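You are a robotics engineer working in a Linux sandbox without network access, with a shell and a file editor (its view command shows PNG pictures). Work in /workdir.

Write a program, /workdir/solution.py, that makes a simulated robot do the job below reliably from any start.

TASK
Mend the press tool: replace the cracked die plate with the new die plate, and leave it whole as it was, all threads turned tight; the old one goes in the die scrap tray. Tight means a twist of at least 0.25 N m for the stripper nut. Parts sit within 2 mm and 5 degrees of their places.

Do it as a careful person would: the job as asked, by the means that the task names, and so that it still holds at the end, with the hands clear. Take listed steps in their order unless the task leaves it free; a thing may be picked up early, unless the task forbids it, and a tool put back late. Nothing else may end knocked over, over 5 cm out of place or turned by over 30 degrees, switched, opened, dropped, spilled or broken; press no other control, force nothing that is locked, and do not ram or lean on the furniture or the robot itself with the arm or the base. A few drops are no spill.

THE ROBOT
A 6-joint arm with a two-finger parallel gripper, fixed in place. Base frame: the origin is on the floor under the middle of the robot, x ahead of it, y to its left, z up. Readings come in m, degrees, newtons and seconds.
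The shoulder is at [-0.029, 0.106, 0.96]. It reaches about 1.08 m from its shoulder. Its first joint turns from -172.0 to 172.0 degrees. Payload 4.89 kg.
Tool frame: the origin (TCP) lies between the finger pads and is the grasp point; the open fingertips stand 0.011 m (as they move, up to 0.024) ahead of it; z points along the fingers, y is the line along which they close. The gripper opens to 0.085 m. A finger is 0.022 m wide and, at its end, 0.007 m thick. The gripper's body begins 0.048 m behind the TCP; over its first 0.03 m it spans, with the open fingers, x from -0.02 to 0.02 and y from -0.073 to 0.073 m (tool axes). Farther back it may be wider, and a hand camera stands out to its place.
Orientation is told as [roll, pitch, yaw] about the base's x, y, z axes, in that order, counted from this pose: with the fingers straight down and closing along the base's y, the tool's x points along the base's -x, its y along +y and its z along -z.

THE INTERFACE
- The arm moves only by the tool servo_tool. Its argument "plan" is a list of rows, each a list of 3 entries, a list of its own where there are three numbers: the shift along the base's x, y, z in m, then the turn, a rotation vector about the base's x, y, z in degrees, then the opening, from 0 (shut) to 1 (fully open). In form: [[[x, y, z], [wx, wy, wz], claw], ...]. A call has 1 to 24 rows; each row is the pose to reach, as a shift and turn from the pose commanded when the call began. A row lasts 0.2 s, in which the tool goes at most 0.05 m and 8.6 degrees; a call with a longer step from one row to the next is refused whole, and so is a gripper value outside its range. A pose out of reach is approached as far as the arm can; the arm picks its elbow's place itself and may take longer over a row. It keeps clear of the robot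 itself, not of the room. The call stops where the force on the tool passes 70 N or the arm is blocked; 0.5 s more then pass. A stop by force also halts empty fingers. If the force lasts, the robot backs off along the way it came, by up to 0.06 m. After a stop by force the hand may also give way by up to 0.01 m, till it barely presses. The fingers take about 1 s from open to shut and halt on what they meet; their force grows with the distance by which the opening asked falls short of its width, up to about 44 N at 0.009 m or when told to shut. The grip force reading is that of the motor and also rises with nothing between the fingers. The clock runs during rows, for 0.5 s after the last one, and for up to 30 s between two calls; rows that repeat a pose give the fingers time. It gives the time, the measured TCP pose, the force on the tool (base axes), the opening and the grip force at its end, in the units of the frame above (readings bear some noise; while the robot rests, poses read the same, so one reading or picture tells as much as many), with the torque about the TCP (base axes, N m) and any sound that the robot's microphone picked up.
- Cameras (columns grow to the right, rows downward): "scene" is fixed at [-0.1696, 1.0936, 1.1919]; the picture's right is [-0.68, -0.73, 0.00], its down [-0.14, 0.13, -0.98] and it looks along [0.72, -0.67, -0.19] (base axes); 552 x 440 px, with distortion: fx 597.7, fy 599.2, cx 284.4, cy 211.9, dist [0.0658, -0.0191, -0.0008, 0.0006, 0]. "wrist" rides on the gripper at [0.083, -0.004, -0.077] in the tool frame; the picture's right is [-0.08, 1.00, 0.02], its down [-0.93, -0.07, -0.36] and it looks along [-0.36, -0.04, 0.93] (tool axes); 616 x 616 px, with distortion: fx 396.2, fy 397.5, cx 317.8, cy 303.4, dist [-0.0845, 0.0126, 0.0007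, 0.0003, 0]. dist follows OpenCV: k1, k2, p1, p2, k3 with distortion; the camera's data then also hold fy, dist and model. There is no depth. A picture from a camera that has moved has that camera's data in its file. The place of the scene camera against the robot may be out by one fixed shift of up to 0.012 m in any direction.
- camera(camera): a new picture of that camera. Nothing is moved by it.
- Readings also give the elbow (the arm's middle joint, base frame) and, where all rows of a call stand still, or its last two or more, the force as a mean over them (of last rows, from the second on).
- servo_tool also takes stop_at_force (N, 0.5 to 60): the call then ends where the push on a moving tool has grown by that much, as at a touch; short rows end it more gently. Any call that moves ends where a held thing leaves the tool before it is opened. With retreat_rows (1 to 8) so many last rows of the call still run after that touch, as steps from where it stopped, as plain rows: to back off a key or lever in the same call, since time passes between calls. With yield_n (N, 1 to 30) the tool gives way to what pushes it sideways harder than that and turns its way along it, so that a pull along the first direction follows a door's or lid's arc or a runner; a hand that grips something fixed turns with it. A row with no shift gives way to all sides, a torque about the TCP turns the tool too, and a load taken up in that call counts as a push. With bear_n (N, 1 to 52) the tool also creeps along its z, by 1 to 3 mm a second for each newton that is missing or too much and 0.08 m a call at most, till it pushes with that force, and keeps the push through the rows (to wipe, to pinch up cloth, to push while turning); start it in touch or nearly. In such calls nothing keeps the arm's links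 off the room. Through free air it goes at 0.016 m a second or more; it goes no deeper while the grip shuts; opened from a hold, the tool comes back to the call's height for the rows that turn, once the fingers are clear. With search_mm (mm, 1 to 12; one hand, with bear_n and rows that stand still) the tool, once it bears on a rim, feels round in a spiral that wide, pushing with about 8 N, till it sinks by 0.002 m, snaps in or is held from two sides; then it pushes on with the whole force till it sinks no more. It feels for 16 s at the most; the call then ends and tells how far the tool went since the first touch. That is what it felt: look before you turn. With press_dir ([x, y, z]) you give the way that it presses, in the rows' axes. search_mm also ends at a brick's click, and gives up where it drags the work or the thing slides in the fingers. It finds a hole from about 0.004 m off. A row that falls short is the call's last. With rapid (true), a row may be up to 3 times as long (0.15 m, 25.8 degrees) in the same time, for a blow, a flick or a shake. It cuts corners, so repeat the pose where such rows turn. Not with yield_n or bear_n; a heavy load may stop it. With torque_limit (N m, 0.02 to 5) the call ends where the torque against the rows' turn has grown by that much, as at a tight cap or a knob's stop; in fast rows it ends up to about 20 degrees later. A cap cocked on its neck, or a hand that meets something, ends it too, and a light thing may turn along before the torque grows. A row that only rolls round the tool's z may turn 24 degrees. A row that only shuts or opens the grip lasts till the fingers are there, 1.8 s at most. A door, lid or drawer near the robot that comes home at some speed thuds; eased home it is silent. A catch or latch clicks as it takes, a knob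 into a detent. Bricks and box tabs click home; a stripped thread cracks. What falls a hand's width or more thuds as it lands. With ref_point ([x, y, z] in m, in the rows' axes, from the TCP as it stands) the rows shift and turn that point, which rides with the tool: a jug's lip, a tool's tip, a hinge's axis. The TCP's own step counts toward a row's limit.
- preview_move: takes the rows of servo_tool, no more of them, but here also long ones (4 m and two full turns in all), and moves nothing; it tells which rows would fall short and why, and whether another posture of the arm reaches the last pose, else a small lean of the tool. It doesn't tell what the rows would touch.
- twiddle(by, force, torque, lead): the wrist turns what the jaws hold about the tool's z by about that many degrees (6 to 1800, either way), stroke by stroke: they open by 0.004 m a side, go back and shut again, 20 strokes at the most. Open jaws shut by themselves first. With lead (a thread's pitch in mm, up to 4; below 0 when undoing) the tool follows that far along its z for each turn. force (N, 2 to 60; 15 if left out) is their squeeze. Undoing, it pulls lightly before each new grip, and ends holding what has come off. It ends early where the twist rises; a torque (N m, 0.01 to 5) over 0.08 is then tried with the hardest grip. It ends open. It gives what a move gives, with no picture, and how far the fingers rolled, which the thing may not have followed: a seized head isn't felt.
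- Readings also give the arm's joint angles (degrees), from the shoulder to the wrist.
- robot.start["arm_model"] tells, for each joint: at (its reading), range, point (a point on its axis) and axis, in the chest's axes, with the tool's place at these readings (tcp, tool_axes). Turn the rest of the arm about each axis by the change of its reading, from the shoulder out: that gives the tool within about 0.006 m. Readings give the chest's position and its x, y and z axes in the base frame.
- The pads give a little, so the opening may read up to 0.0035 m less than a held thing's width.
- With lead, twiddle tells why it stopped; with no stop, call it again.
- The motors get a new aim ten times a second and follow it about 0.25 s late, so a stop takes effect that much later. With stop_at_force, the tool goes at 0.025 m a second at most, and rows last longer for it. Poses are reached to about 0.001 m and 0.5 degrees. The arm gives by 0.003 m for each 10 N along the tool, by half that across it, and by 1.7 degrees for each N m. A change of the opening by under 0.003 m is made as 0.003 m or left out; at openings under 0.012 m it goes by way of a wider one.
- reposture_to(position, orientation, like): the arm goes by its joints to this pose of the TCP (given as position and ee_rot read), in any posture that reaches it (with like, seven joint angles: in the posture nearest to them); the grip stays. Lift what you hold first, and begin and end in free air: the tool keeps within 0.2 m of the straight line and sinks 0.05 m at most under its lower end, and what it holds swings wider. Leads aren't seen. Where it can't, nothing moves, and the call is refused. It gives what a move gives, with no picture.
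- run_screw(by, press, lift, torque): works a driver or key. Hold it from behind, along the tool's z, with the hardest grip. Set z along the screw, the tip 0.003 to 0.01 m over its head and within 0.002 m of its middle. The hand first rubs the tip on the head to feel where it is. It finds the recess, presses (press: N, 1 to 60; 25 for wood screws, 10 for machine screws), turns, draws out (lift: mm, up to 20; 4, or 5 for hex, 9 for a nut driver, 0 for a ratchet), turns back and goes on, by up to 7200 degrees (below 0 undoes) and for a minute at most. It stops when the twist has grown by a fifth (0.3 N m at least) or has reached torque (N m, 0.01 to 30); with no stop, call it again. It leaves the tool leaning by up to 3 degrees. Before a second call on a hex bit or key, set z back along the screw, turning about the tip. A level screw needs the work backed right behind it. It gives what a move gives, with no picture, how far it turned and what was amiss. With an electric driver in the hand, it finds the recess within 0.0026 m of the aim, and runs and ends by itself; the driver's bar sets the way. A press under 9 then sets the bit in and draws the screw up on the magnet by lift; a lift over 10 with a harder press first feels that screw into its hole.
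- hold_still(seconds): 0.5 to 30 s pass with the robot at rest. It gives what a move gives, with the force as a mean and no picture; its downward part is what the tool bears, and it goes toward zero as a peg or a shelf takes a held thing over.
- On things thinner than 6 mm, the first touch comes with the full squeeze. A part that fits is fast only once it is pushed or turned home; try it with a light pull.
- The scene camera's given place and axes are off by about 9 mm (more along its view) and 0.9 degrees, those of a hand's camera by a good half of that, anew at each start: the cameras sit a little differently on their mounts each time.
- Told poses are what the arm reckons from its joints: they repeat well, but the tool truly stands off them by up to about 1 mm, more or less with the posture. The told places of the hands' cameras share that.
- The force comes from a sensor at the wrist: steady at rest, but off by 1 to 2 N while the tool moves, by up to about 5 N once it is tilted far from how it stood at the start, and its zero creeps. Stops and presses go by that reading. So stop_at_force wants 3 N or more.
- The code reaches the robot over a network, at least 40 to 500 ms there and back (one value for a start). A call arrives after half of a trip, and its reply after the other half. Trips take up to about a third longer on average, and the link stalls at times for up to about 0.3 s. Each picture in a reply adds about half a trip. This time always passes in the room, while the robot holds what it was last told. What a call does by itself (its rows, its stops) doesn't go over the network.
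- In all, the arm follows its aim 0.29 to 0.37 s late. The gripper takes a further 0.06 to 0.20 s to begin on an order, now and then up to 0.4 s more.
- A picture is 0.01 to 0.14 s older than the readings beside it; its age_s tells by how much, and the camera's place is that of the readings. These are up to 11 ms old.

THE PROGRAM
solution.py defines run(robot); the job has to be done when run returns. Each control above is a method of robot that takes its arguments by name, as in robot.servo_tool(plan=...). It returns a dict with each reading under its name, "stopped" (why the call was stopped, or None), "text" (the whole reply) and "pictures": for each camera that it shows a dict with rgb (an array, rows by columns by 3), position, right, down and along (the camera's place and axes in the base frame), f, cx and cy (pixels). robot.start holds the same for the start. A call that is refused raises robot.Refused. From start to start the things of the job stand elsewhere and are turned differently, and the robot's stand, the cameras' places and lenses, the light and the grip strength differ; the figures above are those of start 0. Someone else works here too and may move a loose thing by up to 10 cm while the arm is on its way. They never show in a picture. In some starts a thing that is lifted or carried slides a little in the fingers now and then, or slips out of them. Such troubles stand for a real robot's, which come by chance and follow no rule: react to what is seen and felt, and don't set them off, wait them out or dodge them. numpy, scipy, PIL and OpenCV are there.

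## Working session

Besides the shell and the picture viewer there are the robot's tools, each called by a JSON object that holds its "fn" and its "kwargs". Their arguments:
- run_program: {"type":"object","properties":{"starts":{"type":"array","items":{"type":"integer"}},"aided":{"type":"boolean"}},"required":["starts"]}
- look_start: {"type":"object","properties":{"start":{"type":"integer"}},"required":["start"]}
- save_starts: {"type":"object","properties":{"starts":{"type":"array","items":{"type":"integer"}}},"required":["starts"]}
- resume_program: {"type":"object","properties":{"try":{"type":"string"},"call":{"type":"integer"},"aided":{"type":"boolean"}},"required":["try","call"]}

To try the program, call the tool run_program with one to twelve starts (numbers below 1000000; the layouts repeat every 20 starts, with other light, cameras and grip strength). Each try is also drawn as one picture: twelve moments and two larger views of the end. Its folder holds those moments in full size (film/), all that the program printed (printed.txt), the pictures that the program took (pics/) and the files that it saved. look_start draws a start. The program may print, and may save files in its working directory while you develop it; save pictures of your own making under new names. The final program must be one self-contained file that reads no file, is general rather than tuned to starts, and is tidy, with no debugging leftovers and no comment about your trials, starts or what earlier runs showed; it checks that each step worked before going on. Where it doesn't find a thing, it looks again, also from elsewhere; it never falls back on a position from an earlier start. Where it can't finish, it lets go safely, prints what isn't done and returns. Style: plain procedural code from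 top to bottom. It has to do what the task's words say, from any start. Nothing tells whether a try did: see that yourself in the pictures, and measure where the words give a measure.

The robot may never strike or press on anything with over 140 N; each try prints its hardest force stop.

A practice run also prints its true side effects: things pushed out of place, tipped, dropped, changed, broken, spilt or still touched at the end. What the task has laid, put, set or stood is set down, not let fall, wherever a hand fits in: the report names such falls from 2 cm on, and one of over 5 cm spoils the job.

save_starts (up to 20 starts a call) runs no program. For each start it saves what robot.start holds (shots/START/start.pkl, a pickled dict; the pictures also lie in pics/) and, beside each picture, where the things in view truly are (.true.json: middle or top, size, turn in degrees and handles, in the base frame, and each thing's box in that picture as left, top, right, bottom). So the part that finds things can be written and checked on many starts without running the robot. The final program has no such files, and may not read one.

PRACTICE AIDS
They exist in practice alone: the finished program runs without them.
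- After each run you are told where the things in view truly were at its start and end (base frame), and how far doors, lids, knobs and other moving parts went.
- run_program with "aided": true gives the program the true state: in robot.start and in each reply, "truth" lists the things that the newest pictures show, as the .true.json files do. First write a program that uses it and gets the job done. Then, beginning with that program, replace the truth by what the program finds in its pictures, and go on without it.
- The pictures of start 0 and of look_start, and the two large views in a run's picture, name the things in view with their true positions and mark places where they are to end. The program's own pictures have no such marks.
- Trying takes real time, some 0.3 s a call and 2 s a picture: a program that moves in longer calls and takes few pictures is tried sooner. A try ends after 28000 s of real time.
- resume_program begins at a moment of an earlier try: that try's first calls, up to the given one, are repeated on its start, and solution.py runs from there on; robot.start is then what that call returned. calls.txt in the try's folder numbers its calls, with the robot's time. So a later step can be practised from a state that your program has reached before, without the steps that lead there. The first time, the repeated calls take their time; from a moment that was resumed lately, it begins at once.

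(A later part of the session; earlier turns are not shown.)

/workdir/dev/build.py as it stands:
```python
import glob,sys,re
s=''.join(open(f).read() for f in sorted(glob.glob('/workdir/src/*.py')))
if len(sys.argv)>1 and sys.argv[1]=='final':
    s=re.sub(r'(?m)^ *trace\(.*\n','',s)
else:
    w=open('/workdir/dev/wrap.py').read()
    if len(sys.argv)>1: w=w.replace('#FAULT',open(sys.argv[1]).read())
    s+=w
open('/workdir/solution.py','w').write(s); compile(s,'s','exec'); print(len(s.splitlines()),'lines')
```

```bash
cd /workdir && python dev/build.py final && grep -n "trace\|truth\|open(\|pickle" solution.py; sed -n 1,420p solution.py
```

```text
1646 lines
"""Mend the press tool: take it apart, swap the die plate and build it up again.

Every part is modelled as a few upright prisms. The hand camera finds a part by
fitting the edges of its model to the pictures, on the bench as well as between
the fingers. Poses are 4 x 4 matrices in the base frame. The "hand" frame has
its origin at the TCP, z up along the fingers, y along their closing line and x
pointing away from the camera.
"""
from contextlib import suppress
from copy import copy
from functools import lru_cache
from itertools import product
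from types import SimpleNamespace

import cv2
import numpy as np
from scipy import ndimage
from scipy.spatial.transform import Rotation

MM = 0.001
ARM_AXIS = np.array([0.06, 0.0])    # where the first joint's axis stands
SHOULDER_HEIGHT = 0.96
FULL_OPENING = 0.085
JAW_PLAY = 0.016                    # how much wider than a part the jaws open round it
APPROACH = 0.03                     # the straight way in and out along the fingers
GRID_STEP = 0.002                   # of the map of the bench
TRAY_FLOOR = 0.0035
THREAD_PITCH = 1.25                 # mm
TIGHT_TWIST = 0.25                  # N m
RUNNING_TWIST = 0.15                # N m, more than a free nut ever takes
BENCH_GUESS = 0.75                  # a usual bench height; it only aims the first look


# ---------------------------------------------------------------- poses

def shift(x=0.0, y=0.0, z=0.0):
    pose = np.eye(4)
    pose[:3, 3] = x, y, z
    return pose


def turn(x=0.0, y=0.0, z=0.0):
    """The pose that turns by a rotation vector given in degrees."""
    pose = np.eye(4)
    pose[:3, :3] = cv2.Rodrigues(np.radians([x, y, z]))[0]
    return pose


def inverse(pose):
    return np.linalg.inv(pose)


def apply(pose, points):
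    return points @ pose[:3, :3].T + pose[:3, 3]


def placed(pose, point):
    """The same orientation at another point."""
    pose = pose.copy()
    pose[:3, 3] = point
    return pose


def at_height(pose, z):
    return placed(pose, [pose[0, 3], pose[1, 3], z])


def wrap(angle, period=360.0):
    return (angle + period / 2) % period - period / 2


def tilt_of(pose):
    return np.degrees(np.arccos(np.clip(pose[2, 2], -1, 1)))


def lean_onto(direction):
    """The rotation vector that tips the vertical onto a unit direction."""
    axis = np.array([-direction[1], direction[0], 0])
    return axis * np.degrees(np.arccos(np.clip(direction[2], -1, 1))) / max(np.linalg.norm(axis), 1e-9)


def tipped(roll, pitch):
    return turn(y=pitch) @ turn(x=roll)


def yaw_of(pose):
    """The turn about the vertical that is left once the lean is taken out."""
    return np.degrees(np.arctan2(pose[1, 0] - pose[0, 1], pose[0, 0] + pose[1, 1]))


def levelled(pose):
    """The upright pose that keeps the heading of the x or y axis, whichever lies flatter."""
    x, y = pose[:2, 0] if abs(pose[2, 0]) < abs(pose[2, 1]) else (pose[1, 1], -pose[0, 1])
    return placed(turn(z=np.degrees(np.arctan2(y, x))), pose[:3, 3])


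def turn_between(start, goal):
    return Rotation.from_matrix(goal[:3, :3] @ start[:3, :3].T).as_rotvec(degrees=True)


def distance(a, b):
    return np.linalg.norm(a[:3, 3] - b[:3, 3])


def gap(a, b):
    """The level distance between two poses."""
    return np.linalg.norm(a[:2, 3] - b[:2, 3])


# ---------------------------------------------------------------- shapes

def block(length, width, corner, bottom, top, x=0, y=0, holes=()):
    """An upright prism with rounded corners; holes are (x, y, diameter). All in mm."""
    sizes = tuple(MM * v for v in (x, y, length / 2, width / 2, corner, bottom, top))
    return sizes + (tuple((MM * hx, MM * hy, MM * d / 2) for hx, hy, d in holes),)


def rod(diameter, bottom, top, x=0, y=0, holes=()):
    return block(diameter, diameter, diameter / 2, bottom, top, x, y, holes)


def plate(width, thickness, bore):
    holes = ((0, 0, bore), (31, 0, 10.3), (-31, 0, 10.3), (17, 14, 7.5), (-17, -14, 7.5))
    return (block(96 - BEVEL, width - BEVEL, 2.7, 0, thickness, holes=holes),)


def moved(solids, x, z):
    return tuple((s[0] + x,) + s[1:5] + (s[5] + z, s[6] + z, tuple((hx + x, hy, r) for hx, hy, r in s[7]))
                 for s in solids)


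# The parts at their nominal size in mm; the true scale is measured. The first solid is the main one.
BEVEL = 0.7     # bevelled edges make a face look so much smaller than the part is
STUD_TOP, PILLAR_TOP = 63, 98
SHOE = (block(203, 91.2, 2, 0, 22),
        rod(25.8, 22, 75.7, 78), rod(15.9, 75.7, 95.8, 78), rod(12.1, 97.9, 98, 78),
        rod(25.8, 22, 75.7, -78), rod(15.9, 75.7, 95.8, -78), rod(12.1, 97.9, 98, -78),
        rod(8, 22, 62.5, 31), rod(8, 22, 62.5, -31), rod(6, 22, 50, 17, 14), rod(6, 22, 50, -17, -14))
DIE, GUIDE, STRIPPER = plate(54, 14, 15.5), plate(50, 8, 19), plate(46, 10, 16)
NUT = (rod(23.6, 7.2, 18, holes=((0, 0, 8.3),)), rod(16.5, 0, 7.2, holes=((0, 0, 8.3),)))
BOLSTER = (block(185.1, 45.3, 7.7, 4.3, 18.9, holes=((78, 0, 17.7), (-78, 0, 17.7))),
           rod(21.8, 18.9, 47), rod(25.5, -2.2, 4.3), rod(13, -27, -2.2), rod(25, 0, 4.3, 78), rod(25, 0, 4.3, -78))
TRAY = (block(181, 128, 9, 0, 35), block(175, 122, 6, 34.9, 35))

# How a part can rest on a level top, from right way up to upside down, and how it may lean, as (roll, pitch).
RESTS = {"plate": [(0, 0), (0, 90), (0, -90), (0, 180), (90, 0), (-90, 0)],
         "nut": [(0, 0), (0, 65), (0, -65), (0, 90), (0, -90), (0, 180)],
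         "bolster": [(0, 0), (63, 0), (-63, 0), (90, 0), (-90, 0), (113, 0), (-113, 0)],
         "shoe": [(0, 0)], "tray": [(0, 0)]}
LEANS = {"plate": [(roll + face, pitch) for face in (0, 180) for roll, pitch in
                   ((22, 0), (42, 0), (62, 0), (0, 18), (0, 36), (0, 54), (30, 22), (-30, 22))],
         "nut": [(0, 35), (0, 135)],
         "bolster": [(30, 0), (150, 0), (180, 0)] + list(product(range(-150, 181, 30), (18, 36))),
         "shoe": [], "tray": []}


@lru_cache(maxsize=None)
def contour(x, y, half_x, half_y, corner, spacing):
    """Points round a rounded rectangle, with their outward normals."""
    points, normals = [], []
    inner = np.array([half_x - corner, half_y - corner])
    centres = inner * [[1, 1], [-1, 1], [-1, -1], [1, -1], [1, 1]]
    steps = max(3, int(round(1.57 * corner / spacing)))
    for k in range(4):
        angles = (k + (np.arange(steps) + 0.5) / steps) * np.pi / 2
        arc = np.c_[np.cos(angles), np.sin(angles)]
        side = centres[k + 1] - centres[k]
        count = int(round(np.linalg.norm(side) / spacing / 1.5))
        outward = np.array([np.cos((k + 1) * np.pi / 2), np.sin((k + 1) * np.pi / 2)])
        along = np.outer((np.arange(count) + 0.5) / max(count, 1), side)
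        points += [centres[k] + corner * arc, centres[k] + corner * outward + along]
        normals += [arc, np.tile(outward, (count, 1))]
    return np.vstack(points) + [x, y], np.vstack(normals)


def side_distance(solid, points):
    """How far points lie outside a prism's side wall (negative inside)."""
    q = np.abs(points[..., :2] - solid[:2]) - (np.array(solid[2:4]) - solid[4])
    return np.linalg.norm(np.maximum(q, 0), axis=-1) + np.minimum(q.max(axis=-1), 0) - solid[4]


def hidden_by(solids, eye, points):
    """Which points the solids hide from the eye."""
    hidden = np.zeros(len(points), bool)
    rays = eye - points
    rays[np.abs(rays) < 1e-9] = 1e-9
    for solid in solids:
        x, y, half_x, half_y, _, bottom, top = solid[:7]
        if top - bottom < MM:
            continue
        a = ([x - half_x, y - half_y, bottom + 0.2 * MM] - points) / rays
        b = ([x + half_x, y + half_y, top - 0.2 * MM] - points) / rays
        enter = np.maximum(np.minimum(a, b).max(axis=1), 0)
        leave = np.minimum(np.maximum(a, b).min(axis=1), 1)
        hit = np.flatnonzero(enter < leave)
        steps = np.linspace(enter[hit], leave[hit], 7)[..., None]
        hidden[hit] |= (side_distance(solid, points[hit] + steps * rays[hit]) < -0.3 * MM).any(axis=0)
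    return hidden


def edges_of(solids, eye, spacing):
    """Points and directions of the edges and outlines that the eye sees of the solids."""
    points, tangents = [], []

    def add_ring(flat, normals, z):
        points.append(np.c_[flat, np.full(len(flat), z)])
        tangents.append(np.c_[-normals[:, 1], normals[:, 0], np.zeros(len(flat))])

    for solid in solids:
        bottom, top, holes = solid[5:]
        flat, normals = contour(*solid[:5], spacing)
        facing = ((eye[:2] - flat) * normals).sum(axis=1)
        ends = ((top, eye[2] > top), (bottom, eye[2] < bottom))
        for z, face_seen in ends if top - bottom > MM else ends[:1]:
            keep = (facing > 0) | face_seen
            add_ring(flat[keep], normals[keep], z)
            for x, y, radius in holes if face_seen else ():
                add_ring(*contour(x, y, radius, radius, radius, 0.7 * spacing), z)
        heights = np.arange(bottom + spacing / 2, top, spacing)
        for k in np.flatnonzero(facing * np.roll(facing, 1) < 0):
            share = facing[k] / (facing[k] - facing[k - 1])
            normal = normals[k] + share * (normals[k - 1] - normals[k])
            bulge = solid[4] * normal * (1 / np.linalg.norm(normal) - 1)
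            graze = flat[k] + share * (flat[k - 1] - flat[k]) + bulge
            points.append(np.c_[np.tile(graze, (len(heights), 1)), heights])
            tangents.append(np.tile([0.0, 0.0, 1.0], (len(heights), 1)))
    points, tangents = np.vstack(points), np.vstack(tangents)
    seen = ~hidden_by(solids, eye, points)
    return points[seen], tangents[seen]


def tip_length(opening):
    """How far the fingertips stand ahead of the TCP."""
    return np.interp(opening, [0.024, 0.037, 0.05, 0.065, 0.075, 0.085],
                     [0.024, 0.023, 0.021, 0.0178, 0.0148, 0.011])


def finger_solids(opening, spare=0.0):
    """The fingers with their links, in the hand frame, grown by spare mm."""
    half, tip = opening / MM / 2, tip_length(opening) / MM
    layers = ((22, 0, 8, 0, 12), (22, 0, 14, 12, 36), (39, -2, 26, 36, 44), (39, -2, 38, 44, 95))
    return tuple(block(length + 2 * spare, outer - inner + 2 * spare, 1, bottom - tip - spare, top - tip,
                       y=side * (half + (inner + outer) / 2))
                 for length, inner, outer, bottom, top in layers for side in (1, -1))


def new_part(name, kind, colour, solids, pose=None, size=1.0, seat=None):
    """seat is the part's pose on the shoe and hold its pose in the hand.

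    A lost part has to be searched for; blocked lists the grips on it that the hand could not get to.
    """
    return SimpleNamespace(name=name, kind=kind, colour=colour, solids=solids, pose=pose, size=np.ones(3) * size,
                           seat=seat, hold=None, lost=pose is None, blocked=[])


def frame_of(part, pose=None):
    """The map from a part's nominal model into the base frame."""
    return (part.pose if pose is None else pose) @ np.diag([*part.size, 1.0])


def corners(solid, spacing=4 * MM):
    """Points round a solid's bottom and top."""
    flat = contour(*solid[:5], spacing)[0]
    return np.vstack([np.c_[flat, np.full(len(flat), z)] for z in solid[5:7]])


def outline(part, pose=None):
    return apply(frame_of(part, pose), np.vstack([corners(solid) for solid in part.solids]))


def middle_of(part, pose=None):
    return apply(frame_of(part, pose), np.array([0, 0, np.mean(part.solids[0][5:7])]))


def resting(part, pose, z):
    """The pose raised or lowered until the part's lowest point is at height z."""
    return shift(z=z - outline(part, pose)[:, 2].min()) @ pose


# ---------------------------------------------------------------- pictures

def camera_pose(picture):
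    pose = shift(*picture["position"])
    axes = np.column_stack([picture["right"], picture["down"], picture["along"]])
    pose[:3, :3] = Rotation.from_matrix(axes).as_matrix()
    return pose


def make_view(picture, hand, mount, opening=None):
    """A picture together with its lens, the hand's pose and the camera's place on the hand."""
    image = cv2.GaussianBlur(np.asarray(picture["rgb"], np.float32), (0, 0), 0.7)
    focal = np.array([picture["f"], picture.get("fy", picture["f"])])
    return SimpleNamespace(image=image, focal=focal, centre=np.array([picture["cx"], picture["cy"]]),
                           dist=picture.get("dist", [0] * 5), hand=hand, mount=mount, opening=opening)


def project(view, points, mount=None):
    local = apply(inverse(view.hand @ (view.mount if mount is None else mount)), points)
    depth = np.maximum(local[..., 2], 1e-3)
    x, y = local[..., 0] / depth, local[..., 1] / depth
    k1, k2, p1, p2, k3 = view.dist
    r = np.minimum(x * x + y * y, 2.2)
    radial = 1 + r * (k1 + r * (k2 + r * k3))
    x, y = np.clip(x, -9, 9), np.clip(y, -9, 9)
    bent = (x * radial + 2 * p1 * x * y + p2 * (r + 2 * x * x), y * radial + p1 * (r + 2 * y * y) + 2 * p2 * x * y)
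    return np.stack(bent, axis=-1) * view.focal + view.centre


def eye_of(view):
    return (view.hand @ view.mount)[:3, 3]


def colours_at(view, pixels):
    return cv2.remap(view.image, pixels.astype(np.float32), None, cv2.INTER_LINEAR, borderMode=cv2.BORDER_REPLICATE)


def in_sight(view, points, others=(), spare=1.0):
    """Which points are in the picture and hidden neither by the fingers nor by other parts."""
    pixels = project(view, points)
    seen = ((pixels > 3) & (pixels < np.array(view.image.shape[1::-1]) - 4)).all(axis=1)
    screens = [(part.solids, frame_of(part)) for part in others]
    if view.opening is not None:
        screens.append((finger_solids(view.opening, spare), view.hand))
    for solids, frame in screens:
        back = inverse(frame)
        seen[seen] = ~hidden_by(solids, apply(back, eye_of(view)), apply(back, points[seen]))
    return seen


def match_edges(view, part, others, reach):
    """Look for the part's edges within reach pixels of where its pose puts them."""
    frame = frame_of(part)
    eye = apply(inverse(frame), eye_of(view))
    spacing = (1.5 if part.kind == "nut" else 3) * MM
    points, tangents = edges_of(part.solids, eye, spacing)
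    total = len(points)
    seen = in_sight(view, apply(frame, points), others)
    if seen.sum() < 12:
        return None
    points, tangents = points[seen], tangents[seen]
    pixels = project(view, apply(frame, points))
    along = project(view, apply(frame, points + 0.1 * MM * tangents)) - pixels
    along /= np.linalg.norm(along, axis=1, keepdims=True) + 1e-12
    normals = along[:, ::-1] * [1, -1]
    offsets = np.arange(-reach - 1.5, reach + 1.6, 0.5)
    probes = pixels[:, None] + offsets[:, None] * normals[:, None]
    left, middle, right = (colours_at(view, probes + k * along[:, None]) for k in (-1, 0, 1))
    profile = (left + middle + right) / 3
    slope = np.linalg.norm(profile[:, 4:] - profile[:, :-4], axis=2) / 2
    askew = np.linalg.norm(right - left, axis=2)[:, 3:-3] / 2
    before, here, after = slope[:, :-2], slope[:, 1:-1], slope[:, 2:]
    peak = (here >= before) & (here > after) & (here > 2.5) & (here > 1.5 * askew)
    where = offsets[3:-3] + 0.25 * (before - after) / np.minimum(before - 2 * here + after, -1e-6)
    merit = np.where(peak, np.sqrt(here) * np.exp(-(offsets[3:-3] / reach) ** 2), 0)
    best = np.arange(len(points)), merit.argmax(axis=1)
    strength = np.where(merit[best] > 0, here[best], 0)
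    offset = np.where(strength > 0, where[best], 0)
    return SimpleNamespace(view=view, points=points, normals=normals, offset=offset, share=len(points) / total,
                           targets=pixels + offset[:, None] * normals, trust=np.minimum(strength / 6, 1))


def freedom(move=(0, 0, 0), lean=(0, 0, 0), stretch=0.0, scale=0.0, camera=(0, 0, 0, 0, 0, 0)):
    """How far a fit may change the pose (mm, degrees), the size and the camera's mount."""
    return np.array([*move, *lean, stretch, stretch, stretch, scale, *camera], float)


def small_motion(values):
    return shift(*(MM * values[:3])) @ turn(*values[3:6])


def fit(views, part, free, others=(), reaches=(8, 5, 3, 2, 2), axes=shift()):
    """Move the part along and about the axes until its edges lie on those of the pictures; returns how well."""
    pivot = placed(axes, middle_of(part))
    rest, size, mount = inverse(pivot) @ part.pose, part.size, views[0].mount
    active = np.flatnonzero(free)

    def unpack(weights):
        values = np.zeros(len(free))
        values[active] = weights * free[active]
        return (pivot @ small_motion(values) @ rest, size * (1 + values[6:9] + values[9]),
                mount @ small_motion(values[10:]))

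    def errors(weights, matches):
        new_pose, new_size, new_mount = unpack(weights)
        return np.concatenate([((project(m.view, apply(new_pose, m.points * new_size), new_mount) - m.targets)
                                * m.normals).sum(axis=1) for m in matches])

    weights = np.zeros(len(active))
    for reach in reaches:
        matches = [m for m in (match_edges(view, part, others, reach) for view in views) if m]
        if not matches:
            return 0.0
        trust = np.concatenate([m.trust for m in matches])
        error = errors(weights, matches)
        slopes = np.column_stack([(errors(weights + d, matches) - error) / 1e-3 for d in 1e-3 * np.eye(len(active))])
        step = np.zeros(len(active))
        for width in (1.0, 0.6, 0.4, 0.25, 0.25):
            weighted = slopes.T * trust / (1 + ((error + slopes @ step) / (width * reach)) ** 2) ** 2 / reach
            step = -np.linalg.solve(weighted @ slopes + np.eye(len(active)), weighted @ error + weights)
        weights += step
        part.pose, part.size, new_mount = unpack(weights)
        for view in views:
            view.mount = new_mount
    return agreement(views, part, others)


def agreement(views, part, others=()):
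    """The share of the part's edges that the pictures show at their places; 0 if too few are in sight.

    Parallel lines alone do not make a part: the edges that run across the others have to be there too.
    """
    matches = [m for m in (match_edges(view, part, others, 2.5) for view in views) if m]
    if not matches or max(m.share for m in matches) < (0.18 if part.kind in ("shoe", "tray") else 0.45):
        return 0.0
    shares = []
    for m in matches:
        shown = m.trust * ramp(np.abs(m.offset), 2.2, 1.0)
        across = (m.normals @ np.linalg.eigh(m.normals.T @ m.normals)[1][:, 0]) ** 2
        shares.append(min(shown.mean(), np.average(shown, weights=across + 0.01) + 0.3))
    return float(np.average(shares, weights=[len(m.points) for m in matches]))
```

```bash
cd /workdir && sed -n 421,860p solution.py
```

```text
# ---------------------------------------------------------------- searching

def best_of(rated):
    """Of pairs of a score and a thing, the one with the highest score."""
    return max(rated, key=lambda entry: entry[0], default=(0, None))


def ramp(values, low, high):
    return np.clip((values - low) / (high - low), 0, 1)


def tint(colours, name):
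    """How well colours answer to a name, from 0 to 1."""
    red, green, blue = np.moveaxis(colours + 4, -1, 0)
    if name == "red":
        return ramp(red / green, 1.45, 1.75)
    if name == "green":
        return ramp(green / red, 0.98, 1.1) * ramp(green / blue, 0.9, 1.0)
    if name == "yellow":
        return ramp(green / blue, 1.7, 2.6) * ramp(red / green, 2.3, 1.9)
    if name == "black":
        return ramp(colours.max(axis=-1), 150, 110)
    bluish = ramp(blue / red, 1.5, 1.9)
    return bluish if name == "blue" else 1 - bluish


def level_grid(centre, half, step, z):
    ticks = np.arange(-half, half, step)
    x, y = np.meshgrid(centre[0] + ticks, centre[1] + ticks, indexing="ij")
    return np.stack([x, y, np.full_like(x, z)], axis=-1)


def top_view(view, grid):
    """The picture laid onto a level grid: colours, edge strength, edge direction and where it is valid."""
    colours = colours_at(view, project(view, grid))
    valid = in_sight(view, grid.reshape(-1, 3), spare=3).reshape(grid.shape[:2])
    dx, dy = (cv2.Sobel(colours, cv2.CV_32F, *order, scale=1 / 8) for order in ((0, 1), (1, 0)))
    tensor = ((dx + 1j * dy) ** 2).sum(axis=2)
    return colours, np.sqrt(np.abs(tensor)), np.angle(tensor) / 2, valid


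def template(view, part, pose, z, step):
    """Where the part's edges and its plain face fall on a grid at height z, as rows of (layer, i, j).

    The third result tells how much farther the part has to move than its likeness on the grid.
    """
    eye, frame, solid = eye_of(view), frame_of(part, pose), part.solids[0]

    def cast(points):
        points = apply(frame, points)
        return (eye + (points - eye) * (z - eye[2]) / (points[:, 2:] - eye[2]) - pose[:3, 3])[:, :2] / step

    local_eye = apply(inverse(frame), eye)
    if abs(pose[2, 2]) > 0.6:
        top = solid[6] if pose[2, 2] > 0 else solid[5]
        points, tangents = edges_of(part.solids[:1], np.array([0, 0, 9 * pose[2, 2]]), 3 * step)
        face = contour(0, 0, 0.82 * solid[2], 0.75 * solid[3], 0.7 * solid[4], 6 * step)[0]
        face = np.c_[face, np.full(len(face), top)]
    else:
        points, tangents = edges_of(part.solids, local_eye, 3 * step)
        face = 0.7 * points[::4] + 0.3 * points.mean(axis=0)
    spots = cast(points)
    along = cast(points + MM * tangents) - spots
    layers = np.round(np.arctan2(along[:, 0], -along[:, 1]) / (np.pi / 8)) % 8
    return (np.round(np.c_[layers, spots]).astype(int), np.round(np.c_[np.full(len(face), 8), cast(face)]).astype(int),
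            (eye[2] - apply(frame, points)[:, 2].mean()) / (eye[2] - z))


def likely_poses(view, part, poses, half):
    """Slide the part, in each of the poses, up to half metres over the picture; the best matches first."""
    radius = np.hypot(*part.solids[0][2:4])
    step, rim, usual = max(radius / 27, MM), 55, poses[len(poses) // 2]
    centre, z = usual[:3, 3], apply(frame_of(part, usual), corners(part.solids[0]))[:, 2].max()
    grid = level_grid(centre, half + rim * step, step, z)
    colours, strength, direction, valid = top_view(view, grid)
    edges = ramp(strength, 2, 10)
    layers = [edges * np.maximum(np.cos(2 * direction - k * np.pi / 4), 0) ** 2 for k in range(8)]
    layers = [cv2.GaussianBlur(cv2.dilate(layer, np.ones((3, 3))), (0, 0), 0.8) for layer in layers]
    layers.append(tint(colours, part.colour) * (1 - ramp(strength, 6, 30) / 2))
    layers = np.where(valid, layers, 0.3).astype(np.float32)
    size = len(grid) - 2 * rim

    def mean_of(probes):
        total = np.zeros((size, size), np.float32)
        for layer, i, j in np.clip(probes, -rim, rim) + [0, rim, rim]:
            total += layers[layer, i:i + size, j:j + size]
        return total / len(probes)

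    found = []
    for pose in poses:
        edge_probes, face_probes, gearing = template(view, part, pose, z, step)
        score = mean_of(edge_probes) * mean_of(face_probes)
        for _ in range(5):
            i, j = np.unravel_index(score.argmax(), score.shape)
            if score[i, j] < 0.3:
                break
            found.append((score[i, j], shift(*gearing * (grid[i + rim, j + rim] - centre)[:2]) @ pose))
            score[max(i - 15, 0):i + 15, max(j - 15, 0):j + 15] = 0
    best = []
    for _, pose in sorted(found, key=lambda entry: -entry[0])[:200]:
        if sum(gap(pose, better) < 8 * step for better in best) < 2:
            best.append(pose)
    return best


def spot_press(view):
    """Roughly where a distant picture shows the press: a red bar on yellow posts over blue and green."""
    marks = {"red": [(x, 0, 90) for x in (-85, -60, -30, 30, 60, 85)],
             "yellow": [(x, 0, z) for x in (-78, 78) for z in (35, 50)],
             "blue": [(x, y, 52) for x in (-40, 0, 40) for y in (-20, 20)],
             "green": [(x, y, 15) for x in (-90, -30, 30, 90) for y in (-38, 38)]}
    grid = level_grid(ARM_AXIS, 1.0, 0.01, BENCH_GUESS)
    found = []
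    for yaw in range(0, 180, 15):
        score = 1.0
        for colour, points in marks.items():
            shares = [tint(colours_at(view, project(view, grid + offset)), colour)
                      for offset in apply(turn(z=yaw), MM * np.array(points))]
            score = score * (np.mean(shares, axis=0) + 0.1)
        found.append((score.max(), grid.reshape(-1, 3)[score.argmax()]))
    return best_of(found)[1]


# ---------------------------------------------------------------- the arm

class Mishap(Exception):
    """A step went wrong and can be tried again."""


class Stuck(Exception):
    """The job cannot go on."""


def hand_of(cell):
    pose = shift(*cell.reading["position"])
    pose[:3, :3] = Rotation.from_euler("xyz", cell.reading["ee_rot"], degrees=True).as_matrix()
    return pose


def bearing(point):
    x, y = point[:2] - ARM_AXIS
    return np.degrees(np.arctan2(y, x))


def posture(hand):
    """The arm's swing, the hand's heading against it, and where the wrist is from the shoulder."""
    wrist = apply(hand, np.array([0, 0, 0.242]))
    swing = bearing(wrist) - np.degrees(np.arcsin(0.134 / max(np.linalg.norm(wrist[:2] - ARM_AXIS), 0.134)))
    sideways = turn(z=swing)[:3, 1]
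    link = np.cross(sideways, hand[:3, 2])
    link /= max(np.linalg.norm(link), 1e-6)
    heading = np.degrees(np.arctan2(-link @ hand[:3, 1], link @ hand[:3, 0]))
    return swing, heading, wrist - 0.1 * link - 0.134 * sideways - [*ARM_AXIS, SHOULDER_HEIGHT]


def strain(hand):
    """How awkward a pose is for the arm; it cannot take those over 1."""
    if tilt_of(hand) > 62:
        return 9
    _, heading, wrist = posture(hand)
    too_low = wrist[2] + SHOULDER_HEIGHT < hand[2, 3] + 0.09
    return abs(heading) / 165 + 9 * (too_low or np.linalg.norm(wrist) > 0.807)


def easier_way_round(hand):
    return min(hand, hand @ turn(z=180), key=lambda option: abs(posture(option)[1]))


def within_reach(hand):
    """The pose, drawn toward the robot as far as needed."""
    inward = -0.005 * turn(z=bearing(hand[:3, 3]))[:3, 0]
    while np.linalg.norm(posture(hand)[2]) > 0.8:
        hand = shift(*inward) @ hand
    return hand


def line(start, goal, step, angle=7.0):
    """Poses from start to goal; the hand turns the way that its last joint allows."""
    ends = []
    for pose in (start, goal):
        joints = sum(posture(pose)[:2])
        ends.append(np.r_[pose[:3, 3], lean_onto(pose[:3, 2]), joints + wrap(yaw_of(pose) - joints)])
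    change = ends[1] - ends[0]
    count = int(max(np.linalg.norm(change[:3]) / step, np.linalg.norm(change[3:]) / angle)) + 1
    return [shift(*v[:3]) @ turn(*v[3:6]) @ turn(z=v[6]) for v in np.linspace(*ends, count + 1)[1:]]


def note(cell, reading):
    """Keep a reply of the robot; returns why the call stopped, if it did."""
    cell.reading, cell.view = reading, None
    stopped = reading["stopped"] or ""
    if "left the tool" in stopped:
        if cell.load:
            cell.load.pose = hand_of(cell) @ cell.load.hold
        cell.load = None
        raise Mishap("it slipped out of the fingers")
    return stopped


def servo(cell, poses, **options):
    here = hand_of(cell)
    plan = [[(pose[:3, 3] - here[:3, 3]).tolist(), turn_between(here, pose).tolist(), cell.claw] for pose in poses]
    return note(cell, cell.robot.servo_tool(plan=plan, **options))


def move(cell, goals, step=0.035, **options):
    """Go through the goals in straight lines; returns whether a touch that was asked for ended it."""
    poses = [hand_of(cell)]
    for goal in goals:
        poses += line(poses[-1], goal, step)
    for first in range(1, len(poses), 22):
        chunk = poses[first:first + 22]
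        stopped = servo(cell, chunk + chunk[-1:], **options)
        if stopped and options:
            return True
        if stopped or distance(hand_of(cell), chunk[-1]) > 0.012:
            raise Mishap(stopped or "the arm fell short")
    return False


def align(cell, goal):
    """Go to the pose and take out what is left over."""
    for _ in range(3):
        if distance(hand_of(cell), goal) > 0.3 * MM or np.linalg.norm(turn_between(hand_of(cell), goal)) > 0.35:
            move(cell, [goal], 0.01)


def feel(cell, goal, force=5, step=0.005):
    """Go slowly toward the goal; returns whether something was in the way."""
    return move(cell, [goal], step, stop_at_force=force)


def set_jaws(cell, opening):
    cell.claw = float(min(opening / FULL_OPENING, 1))
    servo(cell, [hand_of(cell)] * 2)


def look(cell):
    if cell.view is None:
        picture = cell.robot.camera(camera="wrist")["pictures"]["wrist"]
        hand = camera_pose(picture) @ inverse(cell.told_mount)
        cell.view = make_view(picture, hand, cell.mount, cell.reading["opening"])
    if cell.load:
        cell.load.pose = cell.view.hand @ cell.load.hold
    return cell.view


# ---------------------------------------------------------------- room to move

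def others_than(cell, part):
    return [other for other in cell.parts if other is not part and not other.lost]


def screens(cell, part=None):
    """The parts that may hide the given one."""
    return [other for other in others_than(cell, part) if other.kind != "tray"]


def cells_of(cell, points):
    indices = np.round((points[..., :2] - cell.grid[0, 0, :2]) @ cell.grid_axes / GRID_STEP)
    return np.clip(indices, 0, len(cell.grid) - 1).astype(np.int32)


def part_heights(cell, without=None):
    """A map of how high the known parts stand over the bench."""
    top = np.zeros(cell.grid.shape[:2], np.float32)
    for part in others_than(cell, without):
        for solid in part.solids:
            points = apply(frame_of(part), corners(solid))
            hull = cv2.convexHull(cells_of(cell, points)[:, ::-1].copy())
            height, layer = float(points[:, 2].max() - cell.bench), np.zeros_like(top)
            cv2.fillConvexPoly(layer, hull, TRAY_FLOOR if part.kind == "tray" else height)
            top = np.maximum(top, cv2.polylines(layer, [hull], True, height))
    return top


def distance_to(mask):
    return ndimage.distance_transform_edt(~mask) * GRID_STEP


def bare_bench(cell, view):
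    """Where the picture shows bare bench: plain, joined to and coloured like what lies round the parts."""
    colours, strength, _, valid = top_view(view, cell.grid)
    shade = np.log(cv2.GaussianBlur(colours, (0, 0), 1) + 4)
    chroma = shade - shade.mean(axis=2, keepdims=True)
    away = distance_to(part_heights(cell) > 0)
    plain = valid & (strength < 9) & (away > 0)
    beside = plain & (away > 0.01) & (away < 0.06)
    if beside.sum() < 200:
        return np.zeros_like(plain)
    plain &= np.linalg.norm(chroma - np.median(chroma[beside], axis=0), axis=2) < 0.1
    plain &= np.abs(shade - np.median(shade[beside], axis=0)).mean(axis=2) < 0.55
    labels, count = ndimage.label(ndimage.binary_opening(plain, iterations=2))
    joined = np.bincount(labels[beside], minlength=count + 1) > 100
    return joined[labels] & (labels > 0)


def patches(mask, side):
    """The patches of the mask that are larger than a square with that side."""
    labels, _ = ndimage.label(mask)
    return mask & (np.bincount(labels.ravel()) * GRID_STEP ** 2 > side ** 2)[labels]


def map_ground(cell, views):
    """Add what the pictures show to the map of heights to keep above wherever no bare bench was ever seen.

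    What is too small or thin to be a thing is a stain. Large patches behind the press, where the leaflet stands,
    rise toward the back. Before the bench's edge there is next to nothing.
    """
    cell.bare |= np.any([bare_bench(cell, view) for view in views], axis=0)
    cell.bare |= distance_to(part_heights(cell) > 0) < 0.016
    covered = patches(ndimage.binary_opening(~cell.bare, iterations=4), 0.036)
    depth = apply(inverse(cell.shoe.pose), cell.grid)[..., 1]
    before = (np.cumsum(cell.bare, axis=0) == 0) & (depth < -0.1)
    rise = np.zeros(covered.shape)
    for row, tall in enumerate(patches(covered & (depth > 0.07), 0.17)):
        rise[row] = tall * (ndimage.maximum_filter1d(rise[row - 1], 1 + 2 * (row % 2)) + 3 * GRID_STEP)
    cell.ground = covered * np.where(before, MM, np.clip(rise, 0.05, 0.28))


def heights(cell, without=None):
    return np.maximum(cell.ground, part_heights(cell, without))


def widen(top, margin):
    width = 2 * round(margin / GRID_STEP) + 1
    return cv2.dilate(top, cv2.getStructuringElement(cv2.MORPH_ELLIPSE, (width, width)))


@lru_cache(maxsize=None)
def hand_points(opening, x, y, z):
    """Points on the fingers, the camera at x, y, z, the gripper's body and the wrist, in the hand frame."""
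    x, y, z = x / MM, y / MM, z / MM
    solids = finger_solids(opening) + (rod(36, z - 6, z + 30, x, y), rod(16, z - 6, z, x, y),
                                       rod(80, 80, 130), rod(124, 180, 300))
    return np.vstack([corners(solid) for solid in solids])


def headroom(cell, top, points):
    """How far the points could sink before one of them meets something."""
    return (points[:, 2] - cell.bench - top[tuple(cells_of(cell, points).T)]).min()


def hand_room(cell, top, hand, width, plays=(0, JAW_PLAY)):
    """The hand's headroom with the jaws shut on that width and open round it."""
    return min(headroom(cell, top, apply(hand, hand_points(width + play, *cell.told_mount[:3, 3])))
               for play in plays)


def low_way(cell, top, stops, step):
    """Poses along the stops, each as low as the hand and its load can pass there."""
    points, load, poses = hand_points(cell.reading["opening"], *cell.told_mount[:3, 3]), cell.load, stops[:1]
    if load:
        points = np.vstack([points] + [outline(load, load.hold @ np.diag([1, k, 1, 1])) for k in (1, 0.5, 0)])
    for stop in stops[1:]:
        poses += line(poses[-1], stop, step, 380 * step)
    return [shift(z=-headroom(cell, top, apply(pose, points))) @ pose for pose in poses]


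def risk(cell, way):
    """How bad a way is for a load: long, high, off the bare bench or out of reach."""
    return sum(gap(a, b) * ((b[2, 3] - cell.bench) ** 2 + 0.05 * (cell.ground[tuple(cells_of(cell, b[:3, 3]))] > 0)
                            + (strain(b) > 1)) for a, b in zip(way, way[1:]))


def travel(cell, goal):
    """Go over everything on the way to the goal, or to straight above it if it is too low for that.

    A load is carried no higher than it has to be, and rather round things than over them.
    """
    here, top = hand_of(cell), np.maximum(widen(heights(cell, cell.load), 0.01), 0.008) + 0.012
    stops = [here, goal]
    if cell.load:
        detours = [[here, shift(*0.11 * turn(z=yaw_of(end) + angle)[:3, 0]) @ end, goal]
                   for end in stops for angle in range(0, 360, 30)]
        stops = min([stops] + detours, key=lambda option: risk(cell, low_way(cell, top, option, 0.015)))
    poses = low_way(cell, top, stops, 0.006)
    lowest = np.array([pose[2, 3] for pose in poses])
    if not cell.load:
        lowest = np.maximum(lowest, np.linspace(here[2, 3], goal[2, 3], len(poses)))
    poses = [at_height(pose, z) for pose, z in zip(poses, ndimage.maximum_filter1d(lowest, 9))]
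    move(cell, poses[:1] + poses[:-1:3] + poses[-1:] * 2 + [at_height(goal, lowest[-1])], 0.022)


def free_spot(cell, room, without=None):
    """A spot of bench near the press, but not in the way out of it, with so much room or else the most."""
    top = heights(cell, without)
    space = np.minimum(distance_to(top > 0), distance_to(top > 0.06) - 0.04)
    radius = np.linalg.norm(cell.grid[..., :2] - ARM_AXIS, axis=2)
    local = apply(inverse(cell.shoe.pose), cell.grid)
    space[(radius < 0.42) | (radius > 0.9 - room) | (local[..., 1] > 0.05)] = 0
    in_the_way = ramp(np.hypot(local[..., 0], local[..., 1] + 0.08), room + 0.04, room)
    best = (30 * np.minimum(space, room) - np.linalg.norm(local, axis=2) - 0.08 * in_the_way).argmax()
    if space.ravel()[best] < 0.04:
        raise Stuck("there is no free spot on the bench")
    return cell.grid.reshape(-1, 3)[best]


# ---------------------------------------------------------------- finding the parts

GOOD_FIT = {"nut": 0.65, "plate": 0.65, "shoe": 0.62, "tray": 0.56, "bolster": 0.65}
LOOK_HEIGHT = {"nut": 0.11, "plate": 0.17, "shoe": 0.19, "tray": 0.2, "bolster": 0.22}
SURVEY_HEIGHT = 0.34
SLIDING = freedom((8, 8, 0), (0, 0, 6))
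TUMBLING = freedom((8, 8, 12), (12, 12, 6))
LEVELS = (0, 0.022, 0.05)    # of the bench, the shoe and the stack, on which a fallen part may lie


def look_at(cell, pose, height):
    """A picture from over the pose, with the hand along its x axis."""
    hand = within_reach(easier_way_round(at_height(levelled(pose), cell.bench + height)))
    if distance(hand_of(cell), hand) > 0.004 or np.linalg.norm(turn_between(hand_of(cell), hand)) > 3:
        travel(cell, hand)
    return look(cell)


def facing(point):
    """The upright pose at the point whose x axis leads away from the robot."""
    return placed(turn(z=bearing(point)), point)


def overlook(cell, point, height=SURVEY_HEIGHT):
    """A picture from the robot's side with the point about in its middle."""
    return look_at(cell, facing(point) @ shift(x=-0.22 * height), height)


def seat_of(cell, part):
    return cell.shoe.pose @ part.seat


def on_posts(cell, part):
    """Whether the part sits, at any height, on the studs or pillars that it belongs on."""
    if part.seat is None or part.pose is None:
        return False
    return gap(part.pose, seat_of(cell, part)) < 3 * MM and tilt_of(part.pose) < 10


def set_pose(cell, part, pose):
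```

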